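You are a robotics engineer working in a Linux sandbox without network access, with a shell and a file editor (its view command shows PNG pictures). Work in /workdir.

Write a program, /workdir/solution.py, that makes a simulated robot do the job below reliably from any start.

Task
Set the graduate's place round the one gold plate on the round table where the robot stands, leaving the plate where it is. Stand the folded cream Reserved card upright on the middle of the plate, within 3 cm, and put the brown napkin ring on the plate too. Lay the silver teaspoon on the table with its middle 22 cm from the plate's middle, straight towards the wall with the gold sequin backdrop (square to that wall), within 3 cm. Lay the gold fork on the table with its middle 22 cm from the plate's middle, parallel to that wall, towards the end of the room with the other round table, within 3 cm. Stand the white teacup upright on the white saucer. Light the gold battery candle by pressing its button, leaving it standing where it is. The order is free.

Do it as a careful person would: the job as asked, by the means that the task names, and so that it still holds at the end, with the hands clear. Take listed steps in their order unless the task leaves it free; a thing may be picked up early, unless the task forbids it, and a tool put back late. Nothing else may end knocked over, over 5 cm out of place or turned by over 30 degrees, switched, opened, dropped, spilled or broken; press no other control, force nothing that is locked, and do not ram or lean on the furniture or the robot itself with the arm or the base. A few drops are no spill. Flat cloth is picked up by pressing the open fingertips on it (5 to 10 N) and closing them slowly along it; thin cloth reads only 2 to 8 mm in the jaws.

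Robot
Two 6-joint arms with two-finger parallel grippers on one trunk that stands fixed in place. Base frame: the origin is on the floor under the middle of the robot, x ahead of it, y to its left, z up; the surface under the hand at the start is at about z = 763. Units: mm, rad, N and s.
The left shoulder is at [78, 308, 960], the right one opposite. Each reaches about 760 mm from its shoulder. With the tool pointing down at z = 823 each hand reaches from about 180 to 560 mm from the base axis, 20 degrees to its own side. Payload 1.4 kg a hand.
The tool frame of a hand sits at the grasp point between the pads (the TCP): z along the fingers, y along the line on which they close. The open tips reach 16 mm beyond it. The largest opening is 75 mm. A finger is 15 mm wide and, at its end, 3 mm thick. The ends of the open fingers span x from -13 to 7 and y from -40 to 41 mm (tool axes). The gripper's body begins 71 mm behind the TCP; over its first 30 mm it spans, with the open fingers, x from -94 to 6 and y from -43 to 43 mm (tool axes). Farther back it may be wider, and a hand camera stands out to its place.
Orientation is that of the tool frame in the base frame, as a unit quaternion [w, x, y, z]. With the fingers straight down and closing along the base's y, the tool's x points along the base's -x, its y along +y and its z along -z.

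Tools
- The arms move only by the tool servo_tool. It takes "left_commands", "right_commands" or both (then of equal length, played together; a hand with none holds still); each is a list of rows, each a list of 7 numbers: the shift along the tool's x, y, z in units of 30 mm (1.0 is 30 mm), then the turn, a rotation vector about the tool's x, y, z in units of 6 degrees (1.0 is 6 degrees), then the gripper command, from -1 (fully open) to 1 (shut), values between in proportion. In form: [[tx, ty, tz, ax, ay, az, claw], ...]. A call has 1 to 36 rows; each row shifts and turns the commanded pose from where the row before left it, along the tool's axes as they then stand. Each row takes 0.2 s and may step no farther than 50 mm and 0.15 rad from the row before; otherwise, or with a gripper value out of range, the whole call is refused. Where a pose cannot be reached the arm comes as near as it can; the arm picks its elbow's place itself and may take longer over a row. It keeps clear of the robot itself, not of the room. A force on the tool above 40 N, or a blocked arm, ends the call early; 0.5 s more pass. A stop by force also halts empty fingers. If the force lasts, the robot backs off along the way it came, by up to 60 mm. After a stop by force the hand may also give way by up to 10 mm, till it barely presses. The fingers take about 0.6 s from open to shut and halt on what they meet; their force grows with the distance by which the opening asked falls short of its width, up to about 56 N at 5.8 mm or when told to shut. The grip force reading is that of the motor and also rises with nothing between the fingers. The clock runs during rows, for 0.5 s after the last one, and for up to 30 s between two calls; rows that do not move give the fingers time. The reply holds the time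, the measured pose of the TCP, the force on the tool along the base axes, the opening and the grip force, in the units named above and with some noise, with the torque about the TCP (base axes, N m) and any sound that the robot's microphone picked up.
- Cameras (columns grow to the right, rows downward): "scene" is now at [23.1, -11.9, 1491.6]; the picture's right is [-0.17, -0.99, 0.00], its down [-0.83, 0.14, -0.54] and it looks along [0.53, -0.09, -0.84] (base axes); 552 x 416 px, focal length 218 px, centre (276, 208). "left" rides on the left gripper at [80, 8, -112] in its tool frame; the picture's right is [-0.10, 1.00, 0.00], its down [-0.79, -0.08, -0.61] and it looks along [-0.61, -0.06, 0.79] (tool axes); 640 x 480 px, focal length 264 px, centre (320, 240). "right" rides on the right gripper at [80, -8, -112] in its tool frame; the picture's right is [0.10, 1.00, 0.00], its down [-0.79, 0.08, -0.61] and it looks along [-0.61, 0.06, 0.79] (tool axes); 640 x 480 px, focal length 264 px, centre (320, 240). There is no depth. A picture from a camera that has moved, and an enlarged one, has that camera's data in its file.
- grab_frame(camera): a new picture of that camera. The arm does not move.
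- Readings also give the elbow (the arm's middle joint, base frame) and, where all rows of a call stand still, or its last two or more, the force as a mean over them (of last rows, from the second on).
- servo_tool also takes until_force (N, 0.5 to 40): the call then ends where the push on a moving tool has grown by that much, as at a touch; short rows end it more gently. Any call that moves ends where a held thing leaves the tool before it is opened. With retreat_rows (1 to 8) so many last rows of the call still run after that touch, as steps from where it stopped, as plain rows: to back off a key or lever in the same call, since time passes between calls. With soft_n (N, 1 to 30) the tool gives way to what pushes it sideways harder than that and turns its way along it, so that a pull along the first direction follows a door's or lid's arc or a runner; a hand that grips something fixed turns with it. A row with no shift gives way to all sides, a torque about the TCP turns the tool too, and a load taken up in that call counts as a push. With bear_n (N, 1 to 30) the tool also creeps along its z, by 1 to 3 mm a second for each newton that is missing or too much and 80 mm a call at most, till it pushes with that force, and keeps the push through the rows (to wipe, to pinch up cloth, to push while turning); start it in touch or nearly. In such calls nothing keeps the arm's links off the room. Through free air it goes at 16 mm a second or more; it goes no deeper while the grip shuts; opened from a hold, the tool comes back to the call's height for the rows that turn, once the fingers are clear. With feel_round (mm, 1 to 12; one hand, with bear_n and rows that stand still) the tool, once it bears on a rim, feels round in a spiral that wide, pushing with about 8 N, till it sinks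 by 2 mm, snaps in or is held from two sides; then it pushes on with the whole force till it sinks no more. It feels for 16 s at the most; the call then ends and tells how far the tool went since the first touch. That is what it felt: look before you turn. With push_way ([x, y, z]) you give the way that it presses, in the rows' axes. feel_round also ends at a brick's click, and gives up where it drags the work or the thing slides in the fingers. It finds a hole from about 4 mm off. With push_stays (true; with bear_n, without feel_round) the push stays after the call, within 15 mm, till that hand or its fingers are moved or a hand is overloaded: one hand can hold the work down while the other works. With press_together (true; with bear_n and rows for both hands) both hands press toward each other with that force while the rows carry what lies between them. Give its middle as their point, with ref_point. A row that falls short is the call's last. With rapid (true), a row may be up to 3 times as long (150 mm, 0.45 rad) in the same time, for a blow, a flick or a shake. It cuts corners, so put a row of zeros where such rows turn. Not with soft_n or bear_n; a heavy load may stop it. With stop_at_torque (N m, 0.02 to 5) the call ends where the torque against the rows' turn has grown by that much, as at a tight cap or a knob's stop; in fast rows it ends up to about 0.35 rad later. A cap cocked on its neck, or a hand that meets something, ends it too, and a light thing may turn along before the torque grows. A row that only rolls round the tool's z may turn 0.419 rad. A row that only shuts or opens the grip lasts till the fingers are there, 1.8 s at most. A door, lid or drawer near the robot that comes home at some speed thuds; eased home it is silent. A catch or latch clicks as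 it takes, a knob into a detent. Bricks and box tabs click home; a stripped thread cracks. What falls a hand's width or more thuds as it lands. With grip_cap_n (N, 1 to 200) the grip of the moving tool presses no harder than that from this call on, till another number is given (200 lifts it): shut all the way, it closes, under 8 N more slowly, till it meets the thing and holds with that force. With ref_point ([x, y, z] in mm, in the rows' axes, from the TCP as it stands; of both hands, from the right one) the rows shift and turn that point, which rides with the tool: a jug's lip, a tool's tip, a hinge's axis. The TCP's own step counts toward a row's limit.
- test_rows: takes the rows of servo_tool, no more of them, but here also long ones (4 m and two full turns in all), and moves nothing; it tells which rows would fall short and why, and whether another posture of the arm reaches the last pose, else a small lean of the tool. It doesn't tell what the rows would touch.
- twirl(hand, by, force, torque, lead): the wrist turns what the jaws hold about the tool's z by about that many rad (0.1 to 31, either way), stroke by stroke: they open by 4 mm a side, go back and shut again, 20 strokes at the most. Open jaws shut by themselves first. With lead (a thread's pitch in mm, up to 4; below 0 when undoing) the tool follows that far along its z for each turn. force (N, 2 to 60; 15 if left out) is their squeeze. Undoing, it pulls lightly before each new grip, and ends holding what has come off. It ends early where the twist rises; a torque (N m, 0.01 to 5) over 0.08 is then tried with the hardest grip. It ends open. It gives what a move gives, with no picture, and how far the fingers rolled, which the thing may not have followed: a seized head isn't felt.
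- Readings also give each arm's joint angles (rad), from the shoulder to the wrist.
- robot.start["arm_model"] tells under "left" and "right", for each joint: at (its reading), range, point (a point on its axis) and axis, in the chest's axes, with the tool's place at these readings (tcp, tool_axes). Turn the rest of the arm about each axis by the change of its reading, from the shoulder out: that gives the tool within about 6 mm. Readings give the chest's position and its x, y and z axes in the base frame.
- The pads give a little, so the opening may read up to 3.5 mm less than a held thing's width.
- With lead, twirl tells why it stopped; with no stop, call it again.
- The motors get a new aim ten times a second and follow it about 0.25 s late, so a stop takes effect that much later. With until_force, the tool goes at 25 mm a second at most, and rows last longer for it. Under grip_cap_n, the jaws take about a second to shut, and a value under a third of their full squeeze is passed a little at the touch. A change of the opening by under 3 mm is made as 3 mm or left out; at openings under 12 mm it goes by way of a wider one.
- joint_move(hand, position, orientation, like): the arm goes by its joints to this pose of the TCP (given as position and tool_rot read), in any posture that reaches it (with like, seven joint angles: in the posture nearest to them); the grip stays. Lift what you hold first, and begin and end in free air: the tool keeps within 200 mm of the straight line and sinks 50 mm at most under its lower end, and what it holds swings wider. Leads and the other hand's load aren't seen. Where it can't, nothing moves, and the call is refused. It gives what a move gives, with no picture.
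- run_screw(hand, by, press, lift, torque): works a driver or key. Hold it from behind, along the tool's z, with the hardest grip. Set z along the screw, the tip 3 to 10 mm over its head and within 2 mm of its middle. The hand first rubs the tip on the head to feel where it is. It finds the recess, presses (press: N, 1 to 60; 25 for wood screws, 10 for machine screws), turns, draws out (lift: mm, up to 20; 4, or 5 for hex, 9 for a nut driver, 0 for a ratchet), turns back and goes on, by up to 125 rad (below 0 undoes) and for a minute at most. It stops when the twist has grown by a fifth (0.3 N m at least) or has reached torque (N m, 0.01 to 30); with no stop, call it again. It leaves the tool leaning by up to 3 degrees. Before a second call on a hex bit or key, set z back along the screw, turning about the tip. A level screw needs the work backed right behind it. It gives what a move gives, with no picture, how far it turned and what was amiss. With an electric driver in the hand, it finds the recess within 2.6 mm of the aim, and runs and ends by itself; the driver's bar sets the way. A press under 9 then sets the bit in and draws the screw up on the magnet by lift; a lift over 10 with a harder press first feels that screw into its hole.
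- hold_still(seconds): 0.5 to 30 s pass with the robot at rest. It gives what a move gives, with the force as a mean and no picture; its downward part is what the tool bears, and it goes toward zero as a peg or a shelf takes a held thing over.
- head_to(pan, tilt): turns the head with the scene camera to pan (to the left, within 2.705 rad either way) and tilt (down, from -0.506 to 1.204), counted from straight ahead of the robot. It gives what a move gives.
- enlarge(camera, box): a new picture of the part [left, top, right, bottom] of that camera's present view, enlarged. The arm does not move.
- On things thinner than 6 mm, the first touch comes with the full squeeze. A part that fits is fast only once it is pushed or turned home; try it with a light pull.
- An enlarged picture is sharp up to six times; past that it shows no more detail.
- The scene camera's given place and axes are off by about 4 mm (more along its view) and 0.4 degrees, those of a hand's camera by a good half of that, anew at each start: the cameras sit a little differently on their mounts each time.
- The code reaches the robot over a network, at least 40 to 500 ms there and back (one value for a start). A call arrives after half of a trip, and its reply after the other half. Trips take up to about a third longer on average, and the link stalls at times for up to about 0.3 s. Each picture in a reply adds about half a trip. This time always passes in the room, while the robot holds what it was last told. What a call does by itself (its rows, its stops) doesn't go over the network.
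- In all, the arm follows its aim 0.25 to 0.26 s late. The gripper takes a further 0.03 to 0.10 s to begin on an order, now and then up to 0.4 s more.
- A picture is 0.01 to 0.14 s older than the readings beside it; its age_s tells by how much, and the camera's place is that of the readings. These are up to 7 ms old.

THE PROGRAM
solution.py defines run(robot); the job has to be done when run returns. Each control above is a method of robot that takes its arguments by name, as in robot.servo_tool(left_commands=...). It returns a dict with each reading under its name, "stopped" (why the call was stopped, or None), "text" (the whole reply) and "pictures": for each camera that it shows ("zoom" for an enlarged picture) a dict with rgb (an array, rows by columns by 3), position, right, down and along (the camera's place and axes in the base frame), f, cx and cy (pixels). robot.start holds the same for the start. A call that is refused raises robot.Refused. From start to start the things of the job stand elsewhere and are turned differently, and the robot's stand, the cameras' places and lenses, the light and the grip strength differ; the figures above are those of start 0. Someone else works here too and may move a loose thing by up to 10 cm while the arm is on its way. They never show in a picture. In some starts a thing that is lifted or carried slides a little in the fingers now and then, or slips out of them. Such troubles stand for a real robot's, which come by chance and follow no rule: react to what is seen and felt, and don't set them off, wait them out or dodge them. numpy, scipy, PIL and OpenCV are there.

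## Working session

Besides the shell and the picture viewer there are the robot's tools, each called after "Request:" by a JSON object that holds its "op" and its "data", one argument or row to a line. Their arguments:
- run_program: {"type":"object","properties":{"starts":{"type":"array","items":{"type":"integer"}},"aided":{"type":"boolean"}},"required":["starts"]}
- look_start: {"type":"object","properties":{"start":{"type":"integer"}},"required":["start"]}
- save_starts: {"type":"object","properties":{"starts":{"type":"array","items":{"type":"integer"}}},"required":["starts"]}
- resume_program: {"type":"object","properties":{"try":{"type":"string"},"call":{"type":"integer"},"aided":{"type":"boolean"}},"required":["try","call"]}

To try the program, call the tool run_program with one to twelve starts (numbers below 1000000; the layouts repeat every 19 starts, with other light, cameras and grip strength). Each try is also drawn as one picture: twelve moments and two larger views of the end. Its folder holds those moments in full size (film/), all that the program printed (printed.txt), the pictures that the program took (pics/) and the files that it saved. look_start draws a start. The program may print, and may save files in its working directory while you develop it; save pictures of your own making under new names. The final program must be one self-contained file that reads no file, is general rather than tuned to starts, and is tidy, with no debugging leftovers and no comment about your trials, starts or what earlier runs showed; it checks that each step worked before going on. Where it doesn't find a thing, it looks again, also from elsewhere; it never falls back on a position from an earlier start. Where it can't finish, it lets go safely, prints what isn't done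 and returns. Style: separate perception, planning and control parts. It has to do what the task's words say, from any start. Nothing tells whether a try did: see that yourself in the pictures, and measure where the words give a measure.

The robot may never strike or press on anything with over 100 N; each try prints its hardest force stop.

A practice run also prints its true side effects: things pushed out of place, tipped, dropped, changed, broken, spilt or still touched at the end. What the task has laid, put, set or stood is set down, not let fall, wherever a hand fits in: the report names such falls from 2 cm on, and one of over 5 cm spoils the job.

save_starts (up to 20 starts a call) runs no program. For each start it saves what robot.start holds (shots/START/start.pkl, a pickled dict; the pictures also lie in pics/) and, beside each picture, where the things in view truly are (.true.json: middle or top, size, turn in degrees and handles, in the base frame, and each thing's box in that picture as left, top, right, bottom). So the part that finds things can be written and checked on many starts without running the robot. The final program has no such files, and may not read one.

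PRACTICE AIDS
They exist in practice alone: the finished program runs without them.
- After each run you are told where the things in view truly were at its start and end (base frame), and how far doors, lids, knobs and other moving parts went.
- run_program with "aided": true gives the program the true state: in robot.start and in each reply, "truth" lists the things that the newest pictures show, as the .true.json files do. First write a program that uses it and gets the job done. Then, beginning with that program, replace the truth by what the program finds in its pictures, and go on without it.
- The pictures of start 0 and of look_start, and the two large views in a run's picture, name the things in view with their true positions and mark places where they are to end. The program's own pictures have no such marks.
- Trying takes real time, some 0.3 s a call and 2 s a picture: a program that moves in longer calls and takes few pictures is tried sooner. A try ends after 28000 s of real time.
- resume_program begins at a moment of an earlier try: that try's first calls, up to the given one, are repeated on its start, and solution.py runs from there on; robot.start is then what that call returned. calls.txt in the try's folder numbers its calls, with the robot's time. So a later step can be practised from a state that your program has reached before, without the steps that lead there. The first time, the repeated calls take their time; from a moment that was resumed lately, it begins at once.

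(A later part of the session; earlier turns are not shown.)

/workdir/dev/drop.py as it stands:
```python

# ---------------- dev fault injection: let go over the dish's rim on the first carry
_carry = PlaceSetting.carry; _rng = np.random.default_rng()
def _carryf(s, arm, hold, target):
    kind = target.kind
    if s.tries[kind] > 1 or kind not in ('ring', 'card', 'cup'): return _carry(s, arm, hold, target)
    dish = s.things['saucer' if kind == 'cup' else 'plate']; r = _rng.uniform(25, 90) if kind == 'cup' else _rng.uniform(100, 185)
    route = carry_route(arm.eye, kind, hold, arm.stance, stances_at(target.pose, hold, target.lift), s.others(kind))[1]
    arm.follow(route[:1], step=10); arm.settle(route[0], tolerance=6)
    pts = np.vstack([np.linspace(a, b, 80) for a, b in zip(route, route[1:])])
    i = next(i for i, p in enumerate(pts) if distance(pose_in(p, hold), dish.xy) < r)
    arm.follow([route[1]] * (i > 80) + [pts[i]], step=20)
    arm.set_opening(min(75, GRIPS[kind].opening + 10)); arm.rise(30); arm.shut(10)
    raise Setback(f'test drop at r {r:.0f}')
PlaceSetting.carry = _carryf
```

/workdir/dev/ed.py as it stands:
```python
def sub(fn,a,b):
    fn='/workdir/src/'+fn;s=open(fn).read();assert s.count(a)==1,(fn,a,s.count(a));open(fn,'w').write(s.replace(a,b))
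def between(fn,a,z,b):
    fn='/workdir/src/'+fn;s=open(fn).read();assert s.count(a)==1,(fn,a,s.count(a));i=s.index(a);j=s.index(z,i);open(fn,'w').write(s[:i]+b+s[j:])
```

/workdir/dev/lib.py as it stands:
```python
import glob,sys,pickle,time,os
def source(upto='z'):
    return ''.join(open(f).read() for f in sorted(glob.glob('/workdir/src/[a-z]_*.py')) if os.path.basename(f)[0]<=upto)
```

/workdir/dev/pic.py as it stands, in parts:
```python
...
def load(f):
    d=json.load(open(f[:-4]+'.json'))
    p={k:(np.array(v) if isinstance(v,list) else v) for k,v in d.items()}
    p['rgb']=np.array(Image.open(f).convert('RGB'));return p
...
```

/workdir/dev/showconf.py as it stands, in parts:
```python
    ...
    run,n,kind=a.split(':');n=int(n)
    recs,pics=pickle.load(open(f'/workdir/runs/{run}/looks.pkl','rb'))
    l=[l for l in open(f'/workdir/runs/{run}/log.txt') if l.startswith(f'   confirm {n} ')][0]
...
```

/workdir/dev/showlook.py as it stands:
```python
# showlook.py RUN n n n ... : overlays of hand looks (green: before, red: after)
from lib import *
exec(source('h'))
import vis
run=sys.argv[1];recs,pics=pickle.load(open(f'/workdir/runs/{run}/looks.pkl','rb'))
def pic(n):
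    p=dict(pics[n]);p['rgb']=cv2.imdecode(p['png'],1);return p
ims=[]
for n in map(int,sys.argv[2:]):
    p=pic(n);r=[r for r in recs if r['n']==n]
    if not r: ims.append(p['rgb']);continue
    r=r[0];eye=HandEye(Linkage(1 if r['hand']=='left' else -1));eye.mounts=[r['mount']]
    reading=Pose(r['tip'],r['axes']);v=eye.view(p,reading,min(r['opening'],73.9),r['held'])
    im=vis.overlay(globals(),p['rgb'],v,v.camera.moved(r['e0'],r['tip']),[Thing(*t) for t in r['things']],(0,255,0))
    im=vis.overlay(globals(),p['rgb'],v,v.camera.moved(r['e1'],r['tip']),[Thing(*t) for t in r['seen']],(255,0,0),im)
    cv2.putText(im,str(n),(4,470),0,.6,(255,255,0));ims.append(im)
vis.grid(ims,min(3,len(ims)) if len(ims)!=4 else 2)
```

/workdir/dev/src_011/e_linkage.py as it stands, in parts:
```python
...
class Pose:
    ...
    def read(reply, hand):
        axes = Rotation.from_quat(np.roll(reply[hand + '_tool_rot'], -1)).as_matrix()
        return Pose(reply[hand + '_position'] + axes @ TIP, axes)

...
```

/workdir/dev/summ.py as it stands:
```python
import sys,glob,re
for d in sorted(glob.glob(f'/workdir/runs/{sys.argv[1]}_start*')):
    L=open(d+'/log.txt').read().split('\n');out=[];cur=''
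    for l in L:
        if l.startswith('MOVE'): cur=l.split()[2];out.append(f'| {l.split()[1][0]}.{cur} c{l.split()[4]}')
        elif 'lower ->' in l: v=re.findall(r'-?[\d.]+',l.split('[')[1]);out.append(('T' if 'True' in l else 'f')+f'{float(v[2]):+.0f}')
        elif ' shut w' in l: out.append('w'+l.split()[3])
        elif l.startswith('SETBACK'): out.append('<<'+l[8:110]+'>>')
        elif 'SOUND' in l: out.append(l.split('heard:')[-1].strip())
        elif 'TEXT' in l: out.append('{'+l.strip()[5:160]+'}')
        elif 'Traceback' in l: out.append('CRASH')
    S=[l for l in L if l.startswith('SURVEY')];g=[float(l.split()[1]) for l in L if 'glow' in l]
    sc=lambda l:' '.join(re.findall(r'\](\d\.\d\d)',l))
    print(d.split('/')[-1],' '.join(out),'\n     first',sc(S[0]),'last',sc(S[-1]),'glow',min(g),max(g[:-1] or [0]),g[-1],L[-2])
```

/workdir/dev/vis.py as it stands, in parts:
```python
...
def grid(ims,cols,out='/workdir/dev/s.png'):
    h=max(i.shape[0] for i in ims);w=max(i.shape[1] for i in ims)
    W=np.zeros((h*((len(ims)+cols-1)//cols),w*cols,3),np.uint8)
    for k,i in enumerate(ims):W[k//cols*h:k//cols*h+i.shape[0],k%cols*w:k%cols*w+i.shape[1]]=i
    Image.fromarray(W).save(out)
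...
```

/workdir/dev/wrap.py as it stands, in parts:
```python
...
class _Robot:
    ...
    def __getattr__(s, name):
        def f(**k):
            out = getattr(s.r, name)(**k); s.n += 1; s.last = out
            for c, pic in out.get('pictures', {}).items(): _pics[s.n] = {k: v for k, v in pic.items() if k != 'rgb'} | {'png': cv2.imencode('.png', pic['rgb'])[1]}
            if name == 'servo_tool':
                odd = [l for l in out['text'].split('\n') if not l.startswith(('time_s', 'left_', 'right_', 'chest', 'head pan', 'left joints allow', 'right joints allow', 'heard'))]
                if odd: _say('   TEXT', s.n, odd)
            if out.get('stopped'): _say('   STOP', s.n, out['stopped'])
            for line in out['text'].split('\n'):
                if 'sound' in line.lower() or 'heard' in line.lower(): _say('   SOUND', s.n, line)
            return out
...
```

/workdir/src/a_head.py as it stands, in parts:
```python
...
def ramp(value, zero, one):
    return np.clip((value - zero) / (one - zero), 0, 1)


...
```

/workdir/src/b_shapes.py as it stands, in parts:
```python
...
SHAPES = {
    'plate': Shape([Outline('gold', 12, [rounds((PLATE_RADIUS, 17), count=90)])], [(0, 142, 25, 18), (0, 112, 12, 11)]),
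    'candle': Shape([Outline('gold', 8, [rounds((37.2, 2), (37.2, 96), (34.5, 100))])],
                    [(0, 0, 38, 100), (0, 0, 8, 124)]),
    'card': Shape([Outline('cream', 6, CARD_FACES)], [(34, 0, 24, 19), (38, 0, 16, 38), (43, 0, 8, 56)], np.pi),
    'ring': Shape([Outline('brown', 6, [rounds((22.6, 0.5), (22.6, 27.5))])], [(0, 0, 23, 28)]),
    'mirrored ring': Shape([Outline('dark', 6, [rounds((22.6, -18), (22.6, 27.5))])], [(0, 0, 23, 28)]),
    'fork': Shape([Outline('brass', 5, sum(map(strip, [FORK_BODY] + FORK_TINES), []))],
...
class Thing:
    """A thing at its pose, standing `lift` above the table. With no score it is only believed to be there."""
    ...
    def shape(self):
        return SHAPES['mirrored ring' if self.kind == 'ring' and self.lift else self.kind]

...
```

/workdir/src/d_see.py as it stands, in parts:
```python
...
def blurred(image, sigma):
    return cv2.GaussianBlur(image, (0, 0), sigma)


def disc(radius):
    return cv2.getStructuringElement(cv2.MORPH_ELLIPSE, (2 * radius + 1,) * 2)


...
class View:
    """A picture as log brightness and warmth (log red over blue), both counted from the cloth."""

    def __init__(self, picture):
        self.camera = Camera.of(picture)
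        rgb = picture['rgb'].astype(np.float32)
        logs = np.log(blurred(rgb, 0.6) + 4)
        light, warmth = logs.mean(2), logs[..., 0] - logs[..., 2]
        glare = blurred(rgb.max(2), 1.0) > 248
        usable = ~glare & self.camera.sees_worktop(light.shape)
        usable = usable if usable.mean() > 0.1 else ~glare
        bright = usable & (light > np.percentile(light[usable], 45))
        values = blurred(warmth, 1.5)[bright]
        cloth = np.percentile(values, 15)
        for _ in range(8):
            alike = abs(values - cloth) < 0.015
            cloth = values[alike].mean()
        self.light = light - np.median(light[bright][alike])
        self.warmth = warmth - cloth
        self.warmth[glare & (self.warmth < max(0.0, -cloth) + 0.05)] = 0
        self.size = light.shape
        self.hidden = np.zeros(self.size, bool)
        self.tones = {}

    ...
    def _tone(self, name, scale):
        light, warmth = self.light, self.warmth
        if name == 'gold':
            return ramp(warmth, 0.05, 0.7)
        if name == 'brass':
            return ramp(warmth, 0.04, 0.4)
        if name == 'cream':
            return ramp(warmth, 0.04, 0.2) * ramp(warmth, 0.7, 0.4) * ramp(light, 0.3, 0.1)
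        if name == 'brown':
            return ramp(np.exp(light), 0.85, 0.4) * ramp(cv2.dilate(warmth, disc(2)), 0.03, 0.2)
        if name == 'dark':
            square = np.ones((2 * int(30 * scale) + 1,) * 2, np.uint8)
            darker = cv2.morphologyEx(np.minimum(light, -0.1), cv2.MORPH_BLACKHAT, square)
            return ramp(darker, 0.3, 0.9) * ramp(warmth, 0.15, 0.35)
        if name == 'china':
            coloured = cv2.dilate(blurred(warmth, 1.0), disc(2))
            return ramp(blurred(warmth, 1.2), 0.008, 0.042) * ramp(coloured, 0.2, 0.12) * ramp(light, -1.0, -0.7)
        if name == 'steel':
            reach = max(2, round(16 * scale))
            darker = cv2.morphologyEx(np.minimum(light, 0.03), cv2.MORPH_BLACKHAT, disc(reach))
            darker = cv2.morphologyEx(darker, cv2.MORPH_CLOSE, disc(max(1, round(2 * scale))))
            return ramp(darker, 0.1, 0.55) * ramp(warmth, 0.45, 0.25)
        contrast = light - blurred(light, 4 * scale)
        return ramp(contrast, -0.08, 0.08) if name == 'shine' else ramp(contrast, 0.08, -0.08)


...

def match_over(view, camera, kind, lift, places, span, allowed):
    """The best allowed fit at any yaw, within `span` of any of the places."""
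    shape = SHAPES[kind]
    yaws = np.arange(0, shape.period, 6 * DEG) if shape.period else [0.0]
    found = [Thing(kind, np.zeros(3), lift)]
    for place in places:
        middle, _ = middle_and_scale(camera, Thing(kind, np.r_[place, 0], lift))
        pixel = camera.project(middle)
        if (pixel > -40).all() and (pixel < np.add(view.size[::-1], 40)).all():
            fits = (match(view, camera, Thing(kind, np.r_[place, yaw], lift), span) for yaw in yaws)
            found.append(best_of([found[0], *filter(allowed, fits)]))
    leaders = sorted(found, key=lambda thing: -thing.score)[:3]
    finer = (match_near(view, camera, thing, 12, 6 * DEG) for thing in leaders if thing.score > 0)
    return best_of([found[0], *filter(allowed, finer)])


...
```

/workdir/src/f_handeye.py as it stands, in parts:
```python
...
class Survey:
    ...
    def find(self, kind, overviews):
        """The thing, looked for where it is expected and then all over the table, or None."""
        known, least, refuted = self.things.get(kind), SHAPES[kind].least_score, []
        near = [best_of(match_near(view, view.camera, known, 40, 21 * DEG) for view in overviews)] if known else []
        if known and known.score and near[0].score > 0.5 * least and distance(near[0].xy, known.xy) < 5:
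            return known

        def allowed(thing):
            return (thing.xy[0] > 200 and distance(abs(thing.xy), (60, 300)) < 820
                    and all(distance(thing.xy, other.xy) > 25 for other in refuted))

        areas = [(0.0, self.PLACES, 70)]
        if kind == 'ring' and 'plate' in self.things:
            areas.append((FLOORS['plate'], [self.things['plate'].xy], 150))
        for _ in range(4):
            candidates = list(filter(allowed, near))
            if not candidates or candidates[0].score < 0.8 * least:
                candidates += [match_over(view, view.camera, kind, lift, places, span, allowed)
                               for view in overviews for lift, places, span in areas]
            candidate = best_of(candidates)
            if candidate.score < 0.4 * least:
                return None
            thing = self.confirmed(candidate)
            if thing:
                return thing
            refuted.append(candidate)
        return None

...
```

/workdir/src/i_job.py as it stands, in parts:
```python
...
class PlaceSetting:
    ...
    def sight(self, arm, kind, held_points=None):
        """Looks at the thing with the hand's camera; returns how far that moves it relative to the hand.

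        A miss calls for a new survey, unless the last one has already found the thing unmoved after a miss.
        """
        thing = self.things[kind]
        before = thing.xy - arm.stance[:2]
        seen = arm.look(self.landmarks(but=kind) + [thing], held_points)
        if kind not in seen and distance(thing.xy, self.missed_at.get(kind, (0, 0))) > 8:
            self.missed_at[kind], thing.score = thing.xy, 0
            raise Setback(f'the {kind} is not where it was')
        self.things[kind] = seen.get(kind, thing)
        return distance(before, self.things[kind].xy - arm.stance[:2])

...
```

```bash
cd /workdir/dev; sed -i "s/l\[8:110\]/l[8:60]/; s/^        elif 'TEXT' in l.*/        elif 'TEXT' in l and 'stopped in row' not in l: out.append('{'+l.strip()[5:160]+'}')/" summ.py; python3 summ.py 013 | grep -v "^     first" | cut -c1-700; grep -B9 -A3 "STOP" ../runs/013_start41/log.txt | cut -c1-200;  grep -E "confirm.* (cup|ring)|look.*ring|SETB" ../runs/013_start38/log.txt | cut -c1-150
```

```text
013_start36 | l.ring c2.1 f-1 w45.2 w0.0 <<test drop at r 113>> | r.ring c1.8 f-1 w44.3 T+0 | l.card c0.9 f-0 w12.3 w0.0 <<test drop at r 114>> | r.card c0.5 <<the card is not where it was>> | r.card c0.6 f-1 w15.0 T-3 | l.fork c0.4 T+1 w8.6 T-1 | r.spoon c1.1 T-4 w5.3 T-3 | r.cup c0.0 f-0 w4.6 w0.0 <<test drop at r 50>> | r.cup c0.0 f+1 w4.8 T-0 click T+0 
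013_start37 | l.ring c1.3 f-1 w45.4 w0.0 <<test drop at r 134>> | r.ring c2.2 <<the ring is not where it was>> | r.ring c2.2 f-3 w44.6 f-4 | l.card c0.4 f+0 w14.8 w0.0 <<test drop at r 157>> | r.card c0.2 f+1 w12.6 T+0 | l.fork c0.4 T+1 w9.0 T+0 | r.spoon c0.1 T-1 w5.0 T-2 | r.cup c0.2 f+0 w4.0 w0.0 <<test drop at r 47>> | r.cup c0.2 <<the cup is not where it was>> | r.cup c0.2 f-1 w5.0 T-0 click T+0 
013_start38 | l.ring c4.2 f-2 w45.2 w0.0 <<test drop at r 116>> | r.ring c2.2 <<the ring is not where it was>> | r.ring c2.1 <<the ring is not where it was>> | r.ring c2.0 <<the ring is not where it was>> | r.ring c2.1 f-2 w44.8 T+2 | l.card c1.0 f-2 w14.4 w0.0 <<test drop at r 126>> | r.card c0.7 f+1 w17.8 f-5 | l.fork c0.5 T+3 w8.8 T+1 | r.spoon c0.1 T-2 w5.3 T-2 | r.cup c0.2 f+0 w3.7 w0.0 <<test drop at r 58>> click T+0 
013_start39 | l.ring c1.0 f+0 w44.8 w0.0 <<test drop at r 168>> | l.ring c2.0 <<the ring is not where it was>> | l.ring c2.0 f+0 w45.2 T-1 | r.card c1.1 f-0 w15.2 w0.0 <<test drop at r 116>> | r.card c0.8 f+0 w17.9 f-4 | r.card c0.8 f-0 w14.1 T-2 | l.fork c0.3 T+2 w8.7 T-1 | r.spoon c0.1 T-4 w5.3 T-3 | r.cup c0.0 f+1 w4.6 w0.8 <<test drop at r 35>> | r.cup c0.0 f+0 w4.9 f-4 click T+2 
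013_start40 | l.ring c1.0 <<the ring is not where it was>> | l.ring c0.5 f-1 w44.5 T-2 | l.card c0.4 f+0 w12.8 w0.2 <<test drop at r 145>> | r.card c0.0 f+1 w12.2 T+1 | l.fork c0.4 T-0 w9.0 T-2 | r.spoon c0.1 T-2 w5.2 T-3 | r.cup c0.1 f-1 w4.8 w0.0 <<test drop at r 58>> | r.cup c0.1 <<the cup is not where it was>> | r.cup c0.1 f-1 w0.0 <<the cup is not in the grip>> | r.cup c0.1 f+0 w0.0 <<the cup is not in the grip>> | r.cup c0.1 f-1 w0.0 <<the cup is not in the grip>> | r.cup c0.1 f-1 w0.0 <<the cup is not in the grip>> click T+0 
013_start41 | l.ring c1.1 <<the ring is not where it was>> | l.ring c1.4 f-1 w44.4 T-2 | r.card c0.5 f+1 <<the right arm was stopped: stopped in row 3 (right h>> {117 ['stops so far: 1, the hardest at 40 N']} {118 ['stops so far: 1, the hardest at 40 N']} {119 ['stops so far: 1, the hardest at 40 N']} | r.card c0.5 {124 ['stops so far: 1, the hardest at 40 N']} {125 ['stops so far: 1, the hardest at 40 N']} {128 ['stops so far: 1, the hardest at 40 N']} {131 ['stops so far: 1, the hardest at 40 N']} {132 ['stops so far: 1, the hardest at 40 N']} {133 ['stops so far: 1, the hardest at 40 N']} f-1 {134 ['stops so far: 1, the hardest at 40 N']} w12.6 {135 ['stops so far: 1, the hardest at 40 N'
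    106 open w 44.0
    107 r at [430.  60. 884.   1.  25.   0.] miss [-1.  -1.1  1.3] lead [-0.   1.  -0.7  0.2] m 0.25 w 44.0
   look 109 innov [-0.7 -0.   0.4  0.5  1.1 -1.1] candle:0.70[0.8 0.5] fork:0.56[-0.3 -0.4] card:0.83[-0.9 -1.1]
    110 r at [453.  61. 837.   1.  25.  -0.] miss [-0.6  1.  -0.4] lead [-0.3  0.6  0.3 -0.5] m 0.26 w 44.0
   look 112 innov [-0.  -0.1 -0.3  0.7  1.4 -0.3] plate:0.00[-0.  -1.2] candle:0.68[-1.6  2. ] fork:0.63[ 0.6 -0.2] card:0.85[-0.1  1.3]
    113 r at [455.  63. 817.   1.  25.  -0.] miss [1.9 1.2 1.7] lead [-0.3  0.3  1.5 -1.2] m 0.28 w 44.0
    114 r at [450.  60. 804.   1.  24.  -0.] miss [-3.7 -2.  -8.8] lead [-0.2 -0.9  0.1 -0.2] m 0.29 w 44.0
   lower -> False [-3.7 -2.   0.9]
   TEXT 115 ['stops so far: 1, the hardest at 40 N', 'stopped in row 3 (right hand): the force on the tool passed its limit at 40 N (the readings are from after the stop); the commanded pose is now th
   STOP 115 stopped in row 3 (right hand): the force on the tool passed its limit at 40 N (the readings are from after the stop); the commanded pose is now the measured one
SETBACK the right arm was stopped: stopped in row 3 (right hand): the force on the tool passed its limit at 40 N (the readings are from after the stop); the commanded pose is now the measured one
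   TEXT 117 ['stops so far: 1, the hardest at 40 N']
    117 open w 34.0
   confirm 21 ring 0.66 [749.2 258.2] -> (0.88, array([748.7, 257.9,  -9.1]))
   confirm 23 cup 0.70 [ 504.8 -577.1] -> (0.7, array([ 504.4, -577.5,  144. ]))
   look 49 innov [ 0.1  0.4 -0.4 -5.4 -4.1  1.1] ring:0.77[1.3 0.1]
   look 52 innov [-0.1  0.2  0.1  0.4  0.2  5. ] ring:0.90[-0.1 -0.2]
SETBACK test drop at r 116
   confirm 69 ring 0.51 [441.4 -15.2] -> (0.48, array([439.5, -16.1, -49.6]))
SETBACK the ring is not where it was
   confirm 79 ring 0.50 [443.3 -15.3] -> (0.47, array([447.1, -16. , -51. ]))
   look 87 innov [-0.2 -0.   0.1  0.7  1.2  0.3] plate:0.00[-0.5 -0.8] ring:0.39[-0.6 25.8]
   look 90 innov [-0.3 -0.1  0.3 -1.6  2.  -0.4] plate:0.00[0.4 1. ] ring:0.39[ 0.2 -7. ]
SETBACK the ring is not where it was
   confirm 98 ring 0.49 [443.9 -15.1] -> (0.48, array([439.4, -16.1, -57.4]))
SETBACK the ring is not where it was
   confirm 108 ring 0.51 [443.3 -15.2] -> (0.47, array([446.2, -17.2, -59.4]))
   confirm 142 ring 0.73 [ 419.6 -167.7] -> (0.77, array([ 419.6, -168.2,  -78.6]))
SETBACK test drop at r 126
SETBACK test drop at r 58
   confirm 290 cup 0.20 [ 624.6 -341.8] -> None
   confirm 291 cup 0.19 [ 590.  -378.3] -> None
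   confirm 292 cup 0.17 [ 643.7 -377.2] -> None
   confirm 298 cup 0.19 [ 627.1 -339.6] -> None
   confirm 299 cup 0.19 [ 603.1 -386.2] -> None
   confirm 300 cup 0.15 [ 642.2 -398.4] -> None
   confirm 301 cup 0.13 [ 581.4 -197.8] -> None
   confirm 307 cup 0.19 [ 597.7 -387.8] -> None
   confirm 308 cup 0.16 [ 620.8 -342.1] -> None
   confirm 309 cup 0.15 [ 633.7 -395.5] -> None
   confirm 331 cup 0.18 [ 626.3 -344.3] -> None
   confirm 332 cup 0.18 [ 589.8 -378.1] -> None
   confirm 333 cup 0.16 [ 638.2 -377.1] -> None
   confirm 339 cup 0.19 [ 630.5 -341.9] -> None
   confirm 340 cup 0.18 [ 605.1 -384.5] -> None
   confirm 341 cup 0.16 [ 641.6 -396.3] -> None
   confirm 342 cup 0.12 [ 581.4 -197.8] -> None
   confirm 348 cup 0.18 [ 601.8 -390.3] -> None
   confirm 349 cup 0.17 [ 624.3 -344.6] -> None
   confirm 350 cup 0.14 [ 634.3 -396.2] -> None
   confirm 357 cup 0.19 [ 601.2 -386.6] -> None
   confirm 358 cup 0.19 [ 626.  -341.6] -> None
   confirm 359 cup 0.17 [ 636.4 -394.1] -> None
   confirm 360 cup 0.14 [ 581.2 -352.4] -> None
   confirm 366 cup 0.18 [ 603.  -386.1] -> None
   confirm 367 cup 0.17 [ 644.8 -379.4] -> None
   confirm 368 cup 0.13 [ 627.2 -340.2] -> None
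   confirm 374 cup 0.18 [ 593.3 -389.1] -> None
   confirm 375 cup 0.17 [ 622.7 -343.5] -> None
   confirm 376 cup 0.15 [ 634.7 -396.3] -> None
   confirm 377 cup 0.12 [ 644.1 -371.9] -> None
   confirm 384 cup 0.19 [ 624.6 -341.8] -> None
   confirm 385 cup 0.19 [ 590.  -378.3] -> None
   confirm 386 cup 0.17 [ 643.7 -377.2] -> None
   confirm 392 cup 0.18 [ 607.1 -384.5] -> None
   confirm 393 cup 0.16 [ 641.6 -396.4] -> None
   confirm 394 cup 0.13 [ 627.5 -340.3] -> None
   confirm 400 cup 0.19 [ 603.2 -394.6] -> None
   confirm 401 cup 0.16 [ 624.8 -345.4] -> None
   confirm 402 cup 0.15 [ 635.3 -399.6] -> None
   confirm 409 cup 0.20 [ 624.5 -341.8] -> None
   confirm 410 cup 0.19 [ 602.6 -385.8] -> None
   confirm 411 cup 0.16 [ 638.4 -396.8] -> None
   confirm 412 cup 0.15 [ 581.2 -352.4] -> None
   confirm 418 cup 0.18 [ 602.5 -385.9] -> None
   confirm 419 cup 0.16 [ 641.4 -396.4] -> None
   confirm 420 cup 0.15 [ 627.4 -340.8] -> None
   confirm 426 cup 0.19 [ 597.5 -387.7] -> None
   confirm 427 cup 0.17 [ 623.2 -345.9] -> None
   confirm 428 cup 0.13 [ 670.2 -362.3] -> None
```

View /workdir/runs/013_start38/film.png

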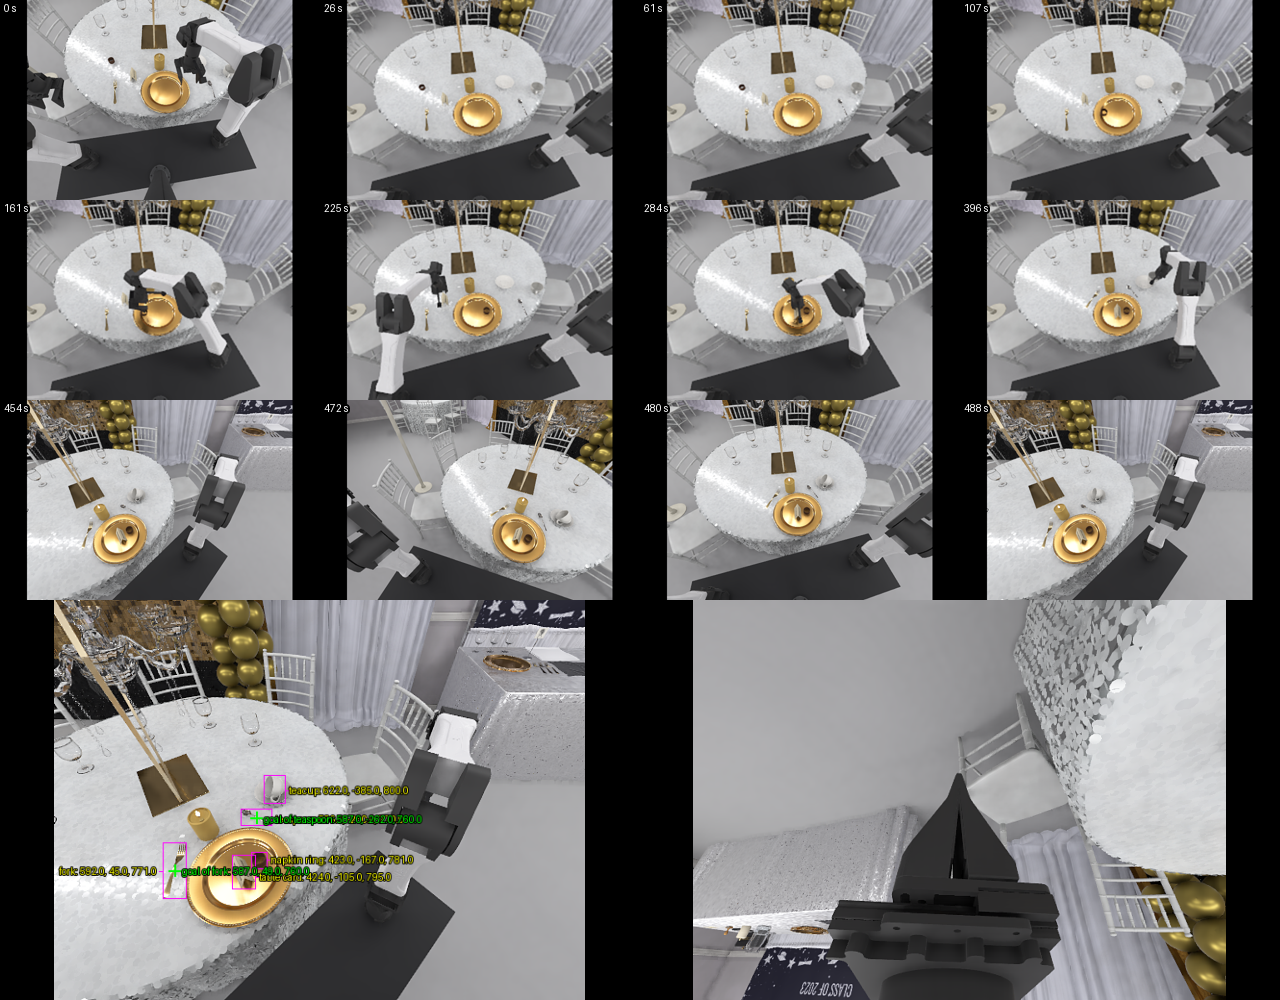

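```bash
cd /workdir/dev; cat > missed.py <<'EOF'
import sys,glob,subprocess
from PIL import Image
import numpy as np
ims=[]
for d in sorted(glob.glob(f'/workdir/runs/{sys.argv[1]}_start*')):
    L=open(d+'/log.txt').read().split('\n')
    for i,l in enumerate(L):
        if 'not where' in l and (len(sys.argv)<3 or d.split('start')[-1] in sys.argv[2:]):
            n=L[i-1].split()[1];print(d[-7:],n,l)
            subprocess.run(['python3','showlook.py',d.split('/')[-1],n]);ims.append(np.array(Image.open('s.png'))[:300,60:580])
import vis;vis.grid(ims,3)
EOF
python3 missed.py 013 36 37 38 39 40
```

```text
start36 129 SETBACK the card is not where it was
start37 75 SETBACK the ring is not where it was
start37 270 SETBACK the cup is not where it was
start38 74 SETBACK the ring is not where it was
start38 93 SETBACK the ring is not where it was
start38 103 SETBACK the ring is not where it was
start39 75 SETBACK the ring is not where it was
start40 52 SETBACK the ring is not where it was
start40 266 SETBACK the cup is not where it was
```

View /workdir/dev/s.png

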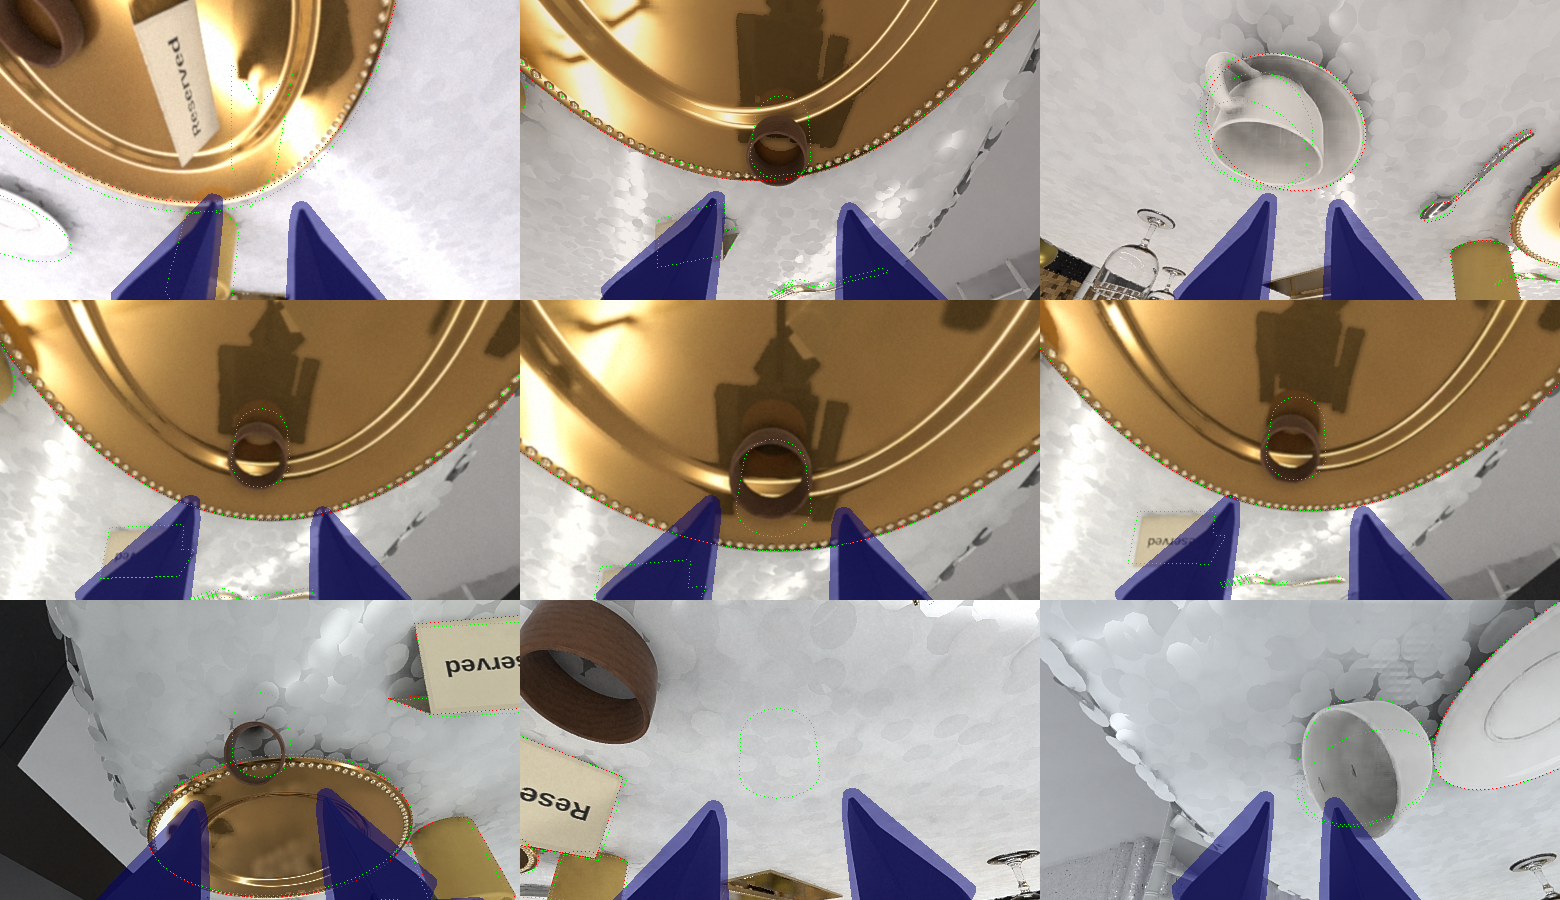

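```bash
cd /workdir/dev; cat > t_hue.py <<'EOF'
from lib import *
exec(source('h'))
import vis
ims=[]
for a in sys.argv[1:]:
    run,n,x,y=a.split(':');n=int(n);x=int(x);y=int(y)
    recs,pics=pickle.load(open(f'/workdir/runs/{run}/looks.pkl','rb'))
    p=dict(pics[n]);p['rgb']=cv2.imdecode(p['png'],1)
    v=View(p);logs=np.log(blurred(p['rgb'].astype(np.float32),0.6)+4);red=logs@[1,-2,1]
    red-=np.median(red[(abs(v.warmth)<0.02)&(abs(v.light)<0.1)])
    w=np.s_[max(y-70,0):max(y-70,0)+140,x-70:x+70]
    g=lambda x:cv2.resize(np.repeat((np.clip(x,0,1)*255).astype(np.uint8)[w][...,None],3,2),None,fx=1.5,fy=1.5)
    ims.append([cv2.resize(p['rgb'][w],None,fx=1.5,fy=1.5),g((red+0.6)/1.0),g(ramp(np.exp(v.light),0.85,0.4)*ramp(cv2.dilate(v.warmth,disc(2)),0.03,0.2)*ramp(red,-0.2,-0.03))])
vis.grid([i[k] for k in range(3) for i in ims],len(ims))
EOF
python3 t_hue.py 013_start37:75:320:150 013_start38:74:320:150 013_start38:93:310:165 013_start39:75:315:150 012_start33:81:198:165 012_start35:76:352:170 012_start24:75:200:182 013_start38:21:276:208
```

```text
(no output)
```

View /workdir/dev/s.png

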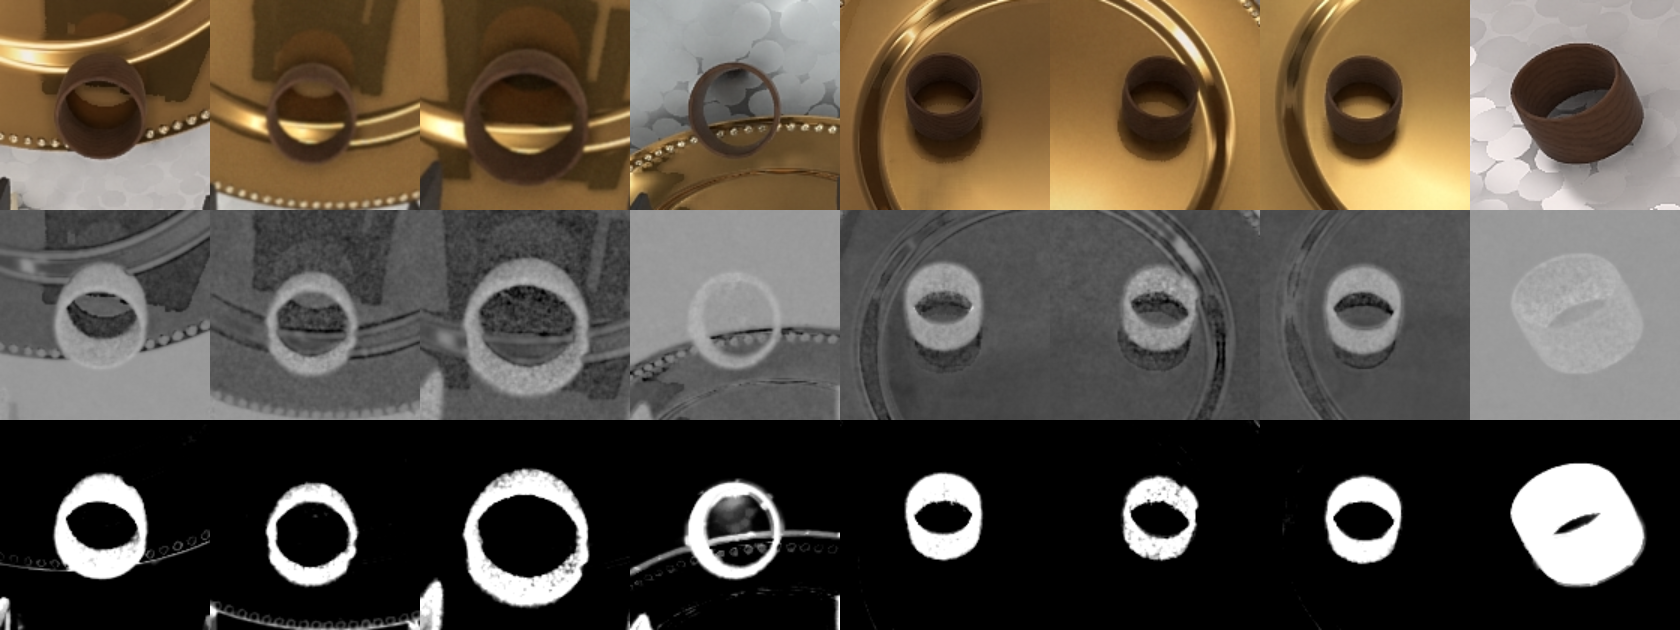

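```bash
cd /workdir/dev; python3 - <<'EOF'
from ed import *
between('d_see.py',"        if name == 'dark':","        if name == 'china':","")
sub('d_see.py',"""            return ramp(np.exp(light), 0.85, 0.4) * ramp(cv2.dilate(warmth, disc(2)), 0.03, 0.2)
""","""            dark = ramp(np.exp(light), 0.85, 0.4)
            return dark * ramp(cv2.dilate(warmth, disc(2)), 0.03, 0.2) * ramp(self.yellowness, 0.2, 0.03)
""")
sub('d_see.py','''"""A picture as log brightness and warmth (log red over blue), both counted from the cloth."""''','''"""A picture as log brightness, warmth (red over blue) and yellowness, all counted from the cloth."""''')
sub('d_see.py',"light, warmth = logs.mean(2), logs[..., 0] - logs[..., 2]","light, warmth, yellowness = logs.mean(2), logs @ np.float32([1, 0, -1]), logs @ np.float32([-1, 2, -1])")
sub('d_see.py',"        self.warmth = warmth - cloth\n","        self.yellowness = yellowness - np.median(yellowness[bright][alike])\n        self.warmth = warmth - cloth\n")
between('b_shapes.py',"    'mirrored ring':","    'fork':","")
sub('b_shapes.py',"SHAPES['mirrored ring' if self.kind == 'ring' and self.lift else self.kind]","SHAPES[self.kind]")
between('f_handeye.py',"        areas = [(0.0","        for _ in range(4):","")
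sub('f_handeye.py',"""                candidates += [match_over(view, view.camera, kind, lift, places, span, allowed)
                               for view in overviews for lift, places, span in areas]
""","""                candidates += [match_over(view, kind, self.PLACES, 70, allowed) for view in overviews]
""")
sub('d_see.py','''def match_over(view, camera, kind, lift, places, span, allowed):
    """The best allowed fit at any yaw, within `span` of any of the places."""
    shape = SHAPES[kind]
''','''def match_over(view, kind, places, span, allowed):
    """The best allowed fit at any yaw, within `span` of any of the places."""
    camera, shape = view.camera, SHAPES[kind]
''')
sub('d_see.py',"found = [Thing(kind, np.zeros(3), lift)]","found = [Thing(kind, np.zeros(3))]")
sub('d_see.py',"Thing(kind, np.r_[place, 0], lift))","Thing(kind, np.r_[place, 0]))")
sub('d_see.py',"Thing(kind, np.r_[place, yaw], lift), span)","Thing(kind, np.r_[place, yaw]), span)")
sub('i_job.py',"self.missed_at.get(kind, (0, 0))) > 8:","self.missed_at.get(kind, (0, 0))) > 15:")
s=open('wrap.py').read().replace("'right joints allow', 'heard')","'right joints allow', 'heard', 'stops so far')");open('wrap.py','w').write(s)
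EOF
sed -n '113,116p' ../runs/013_start41/calls.txt; grep -h "shut w" ../runs/01[23]_*/log.txt | awk '$4>9.5 && $4<20 {printf "%s/%s ", $4,$5}'; cat > ../solution.py <<'EOF'
def run(robot):
    def show(r): print(r['time_s'],r['right_position'],r['right_force'],r['right_grip_width'],r['right_grasp_force'],r['stopped'])
    show(robot.start)
    for w in (30,24,21,18,15,12,9,6):
        show(robot.servo_tool(right_commands=[[0]*6+[1-w/37.5]]*2,grip_cap_n=8))
    show(robot.servo_tool(right_commands=[[0]*6+[1]]*5,grip_cap_n=8))
EOF
```

```text
113 173.8 s servo_tool
114 174.7 s servo_tool
115 178.3 s servo_tool
116 179.5 s hold_still
12.2/6.9 16.5/11.2 15.6/8.7 16.0/10.0 15.0/8.9 18.0/5.1 13.6/12.1 14.5/6.9 13.5/10.0 11.7/11.6 13.5/7.3 12.3/7.9 15.0/5.1 14.8/8.6 12.6/7.0 14.4/8.1 17.8/6.9 15.2/7.6 17.9/5.7 14.1/9.2 12.8/9.7 12.2/11.5 12.6/6.4 
```

Request:
{"op": "resume_program", "data": {
  "try": "013_start41",
  "call": 114
}}

```text
start 41: the program ran to its end; ended at 187 s after 9 calls; force stops 0; side effects: reserved card is still touched; picture: runs/014_start41/film.png
truly, at the start (base frame, mm): table card middle [460.0, 53.0, 791.0], turned 0.0 degrees; charger top [361.0, -177.0, 767.0], turned -135.0 degrees; teaspoon middle [306.0, -460.0, 770.0], turned 0.0 degrees; front round table top [955.0, -177.0, 763.0], turned -135.0 degrees; fork middle [532.0, 222.0, 771.0], turned 0.0 degrees; napkin ring middle [643.0, 156.0, 777.0], turned 4.0 degrees; teacup middle [465.0, -592.0, 794.0], turned 71.0 degrees; saucer top [568.0, -419.0, 769.0], turned 152.0 degrees; charger plate middle [361.0, -177.0, 772.0], turned -135.0 degrees; saucer middle [568.0, -419.0, 773.0], turned 152.0 degrees; battery candle middle [580.0, -170.0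, 825.0], turned -90.0 degrees
truly, at the end (base frame, mm): table card middle [464.0, 52.0, 791.0], turned 1.0 degrees; teaspoon middle [306.0, -460.0, 770.0], turned 0.0 degrees; front round table top [955.0, -177.0, 763.0], turned -135.0 degrees; fork middle [532.0, 222.0, 771.0], turned 0.0 degrees; napkin ring middle [350.0, -111.0, 781.0], turned -55.0 degrees; teacup middle [465.0, -592.0, 794.0], turned 71.0 degrees; saucer top [568.0, -419.0, 769.0], turned 152.0 degrees; charger plate middle [361.0, -177.0, 772.0], turned -135.0 degrees; battery candle middle [580.0, -170.0, 825.0], turned -90.0 degrees
174.7 [452.3, 53.7, 825.1] [1.8, 2.2, -1.0] 44.0 0.0 None
176.6 [453.0, 54.5, 826.3] [4.5, 4.5, -0.7] 28.9 0.1 None
177.8 [452.4, 53.6, 826.9] [-1.5, -0.6, -0.2] 25.2 0.2 None
178.9 [452.2, 53.9, 827.0] [-0.3, -0.1, -0.8] 21.1 0.1 None
180.0 [452.3, 53.9, 827.1] [2.3, 2.4, 0.1] 17.0 0.0 None
181.1 [452.4, 54.0, 827.2] [2.2, 3.1, 0.2] 14.1 0.1 None
182.2 [452.5, 54.1, 827.3] [1.9, 2.5, -0.4] 11.1 0.0 None
183.8 [453.3, 53.7, 827.5] [-1.0, -1.4, -0.5] 8.9 2.5 None
185.1 [454.5, 54.9, 835.4] [-2.8, -3.2, -0.1] 6.3 0.1 None
186.9 [454.6, 55.0, 835.5] [-2.6, -2.8, 1.4] 1.5 26.0 None
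```

```bash
cd /workdir; cat > solution.py <<'EOF'
def run(robot):
    def show(n,r): print(n,r['time_s'],r['right_position'],r['right_force'],r['right_grip_width'],r['right_grasp_force'],(r['stopped'] or '')[:60])
    for cap,dz in ((8,0),(8,0),(7,0),(7,0),(5,0),(8,4),(7,0),(5,0),(3,0),(7,4),(5,0)):
        robot.servo_tool(right_commands=[[0]*6+[1-44/37.5]]*3+[[0,0,-.5,0,0,0,1-44/37.5],[0,0,.25,0,0,0,1-44/37.5],[0,0,.25+dz/30,0,0,0,1-44/37.5]])
        z=robot.hold_still(seconds=0.5)['right_position'][2]
        show((cap,z),robot.servo_tool(right_commands=[[0]*6+[1]]*5,grip_cap_n=cap))
EOF
```

```text
(no output)
```

Request:
{"op": "resume_program", "data": {
  "try": "013_start41",
  "call": 114
}}

```text
start 41: the program ran to its end; ended at 259 s after 33 calls; force stops 0; side effects: none; picture: runs/015_start41/film.png
truly, at the start (base frame, mm): table card middle [460.0, 53.0, 791.0], turned 0.0 degrees; charger top [361.0, -177.0, 767.0], turned -135.0 degrees; teaspoon middle [306.0, -460.0, 770.0], turned 0.0 degrees; front round table top [955.0, -177.0, 763.0], turned -135.0 degrees; fork middle [532.0, 222.0, 771.0], turned 0.0 degrees; napkin ring middle [643.0, 156.0, 777.0], turned 4.0 degrees; teacup middle [465.0, -592.0, 794.0], turned 71.0 degrees; saucer top [568.0, -419.0, 769.0], turned 152.0 degrees; charger plate middle [361.0, -177.0, 772.0], turned -135.0 degrees; saucer middle [568.0, -419.0, 773.0], turned 152.0 degrees; battery candle middle [580.0, -170.0, 825.0], turned -90.0 degrees
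truly, at the end (base frame, mm): table card middle [467.0, 83.0, 791.0], turned -2.0 degrees; teaspoon middle [306.0, -460.0, 770.0], turned 0.0 degrees; front round table top [955.0, -177.0, 763.0], turned -135.0 degrees; fork middle [532.0, 222.0, 771.0], turned 0.0 degrees; napkin ring middle [350.0, -111.0, 781.0], turned -55.0 degrees; teacup middle [465.0, -592.0, 794.0], turned 71.0 degrees; saucer top [568.0, -419.0, 769.0], turned 152.0 degrees; battery candle middle [580.0, -170.0, 825.0], turned -90.0 degrees; charger plate middle [361.0, -177.0, 772.0], turned -135.0 degrees
(8, 836.8) 182.0 [455.4, 56.1, 839.6] [-1.8, -2.6, 1.1] 0.0 31.0 
(8, 838.9) 189.3 [456.4, 57.2, 840.0] [-2.7, -1.7, 0.7] 0.0 42.1 
(7, 835.5) 196.9 [455.3, 54.0, 836.8] [-5.0, -4.4, -0.1] 0.0 38.5 
(7, 836.6) 205.3 [456.3, 55.9, 840.0] [-1.5, -1.7, 1.0] 0.0 32.3 
(5, 837.8) 212.3 [456.7, 57.2, 839.6] [0.4, 0.8, 1.2] 0.0 39.2 stopped in row 3 (right hand): the held thing left the tool;
(8, 841.7) 219.9 [458.0, 58.2, 841.6] [-0.6, -0.5, 0.3] 0.0 15.1 
(7, 839.7) 227.4 [457.7, 57.0, 840.3] [-3.6, -4.4, -1.0] 0.0 38.4 
(5, 841.2) 235.6 [458.4, 58.2, 840.3] [1.8, 1.3, 1.0] 0.0 22.0 
(3, 840.8) 243.0 [458.7, 58.1, 838.9] [1.9, 0.9, 1.7] 0.0 41.5 
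(7, 839.7) 250.8 [461.5, 60.0, 838.1] [0.9, 1.5, 0.7] 0.0 21.5 
(5, 834.0) 258.5 [459.8, 57.9, 833.0] [0.2, 0.4, -0.4] 0.0 22.8
```

```bash
cd /workdir; ls; ls src dev; wc -l src/*; cat dev/build.py
```

```text
dev
pics
runs
shots
solution.py
src
start0
dev:
build.py
drop.py
ed.py
kin.py
lib.py
missed.py
pic.py
probe_fric.py
probe_lib.py
s.png
sheet.py
sheet0.png
sheet1.png
showconf.py
showlook.py
solution_011_dev.py
solution_011_final.py
src_011
study.pkl
study.py
study2.py
study3.py
summ.py
t_cup.py
t_dark.py
t_fric.py
t_hand.py
t_held.py
t_hue.py
t_kin.py
t_plan.py
t_ring.py
t_room.py
t_scene.py
t_support.py
t_tips.py
t_tips2.py
t_tone.py
truth.py
vis.py
wrap.py

src:
a_head.py
b_shapes.py
c_kinematics.py
d_see.py
e_room.py
f_handeye.py
g_plan.py
h_control.py
i_job.py
   50 src/a_head.py
  130 src/b_shapes.py
  100 src/c_kinematics.py
  330 src/d_see.py
   56 src/e_room.py
  234 src/f_handeye.py
  222 src/g_plan.py
  141 src/h_control.py
  210 src/i_job.py
 1473 total
import sys
from lib import source
s=source()
if 'final' not in sys.argv: s+=open('/workdir/dev/wrap.py').read()
if 'drop' in sys.argv: s+=open('/workdir/dev/drop.py').read()
compile(s,'solution.py','exec');open('/workdir/solution.py','w').write(s);print(len(s.split('\n')),'lines')
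```

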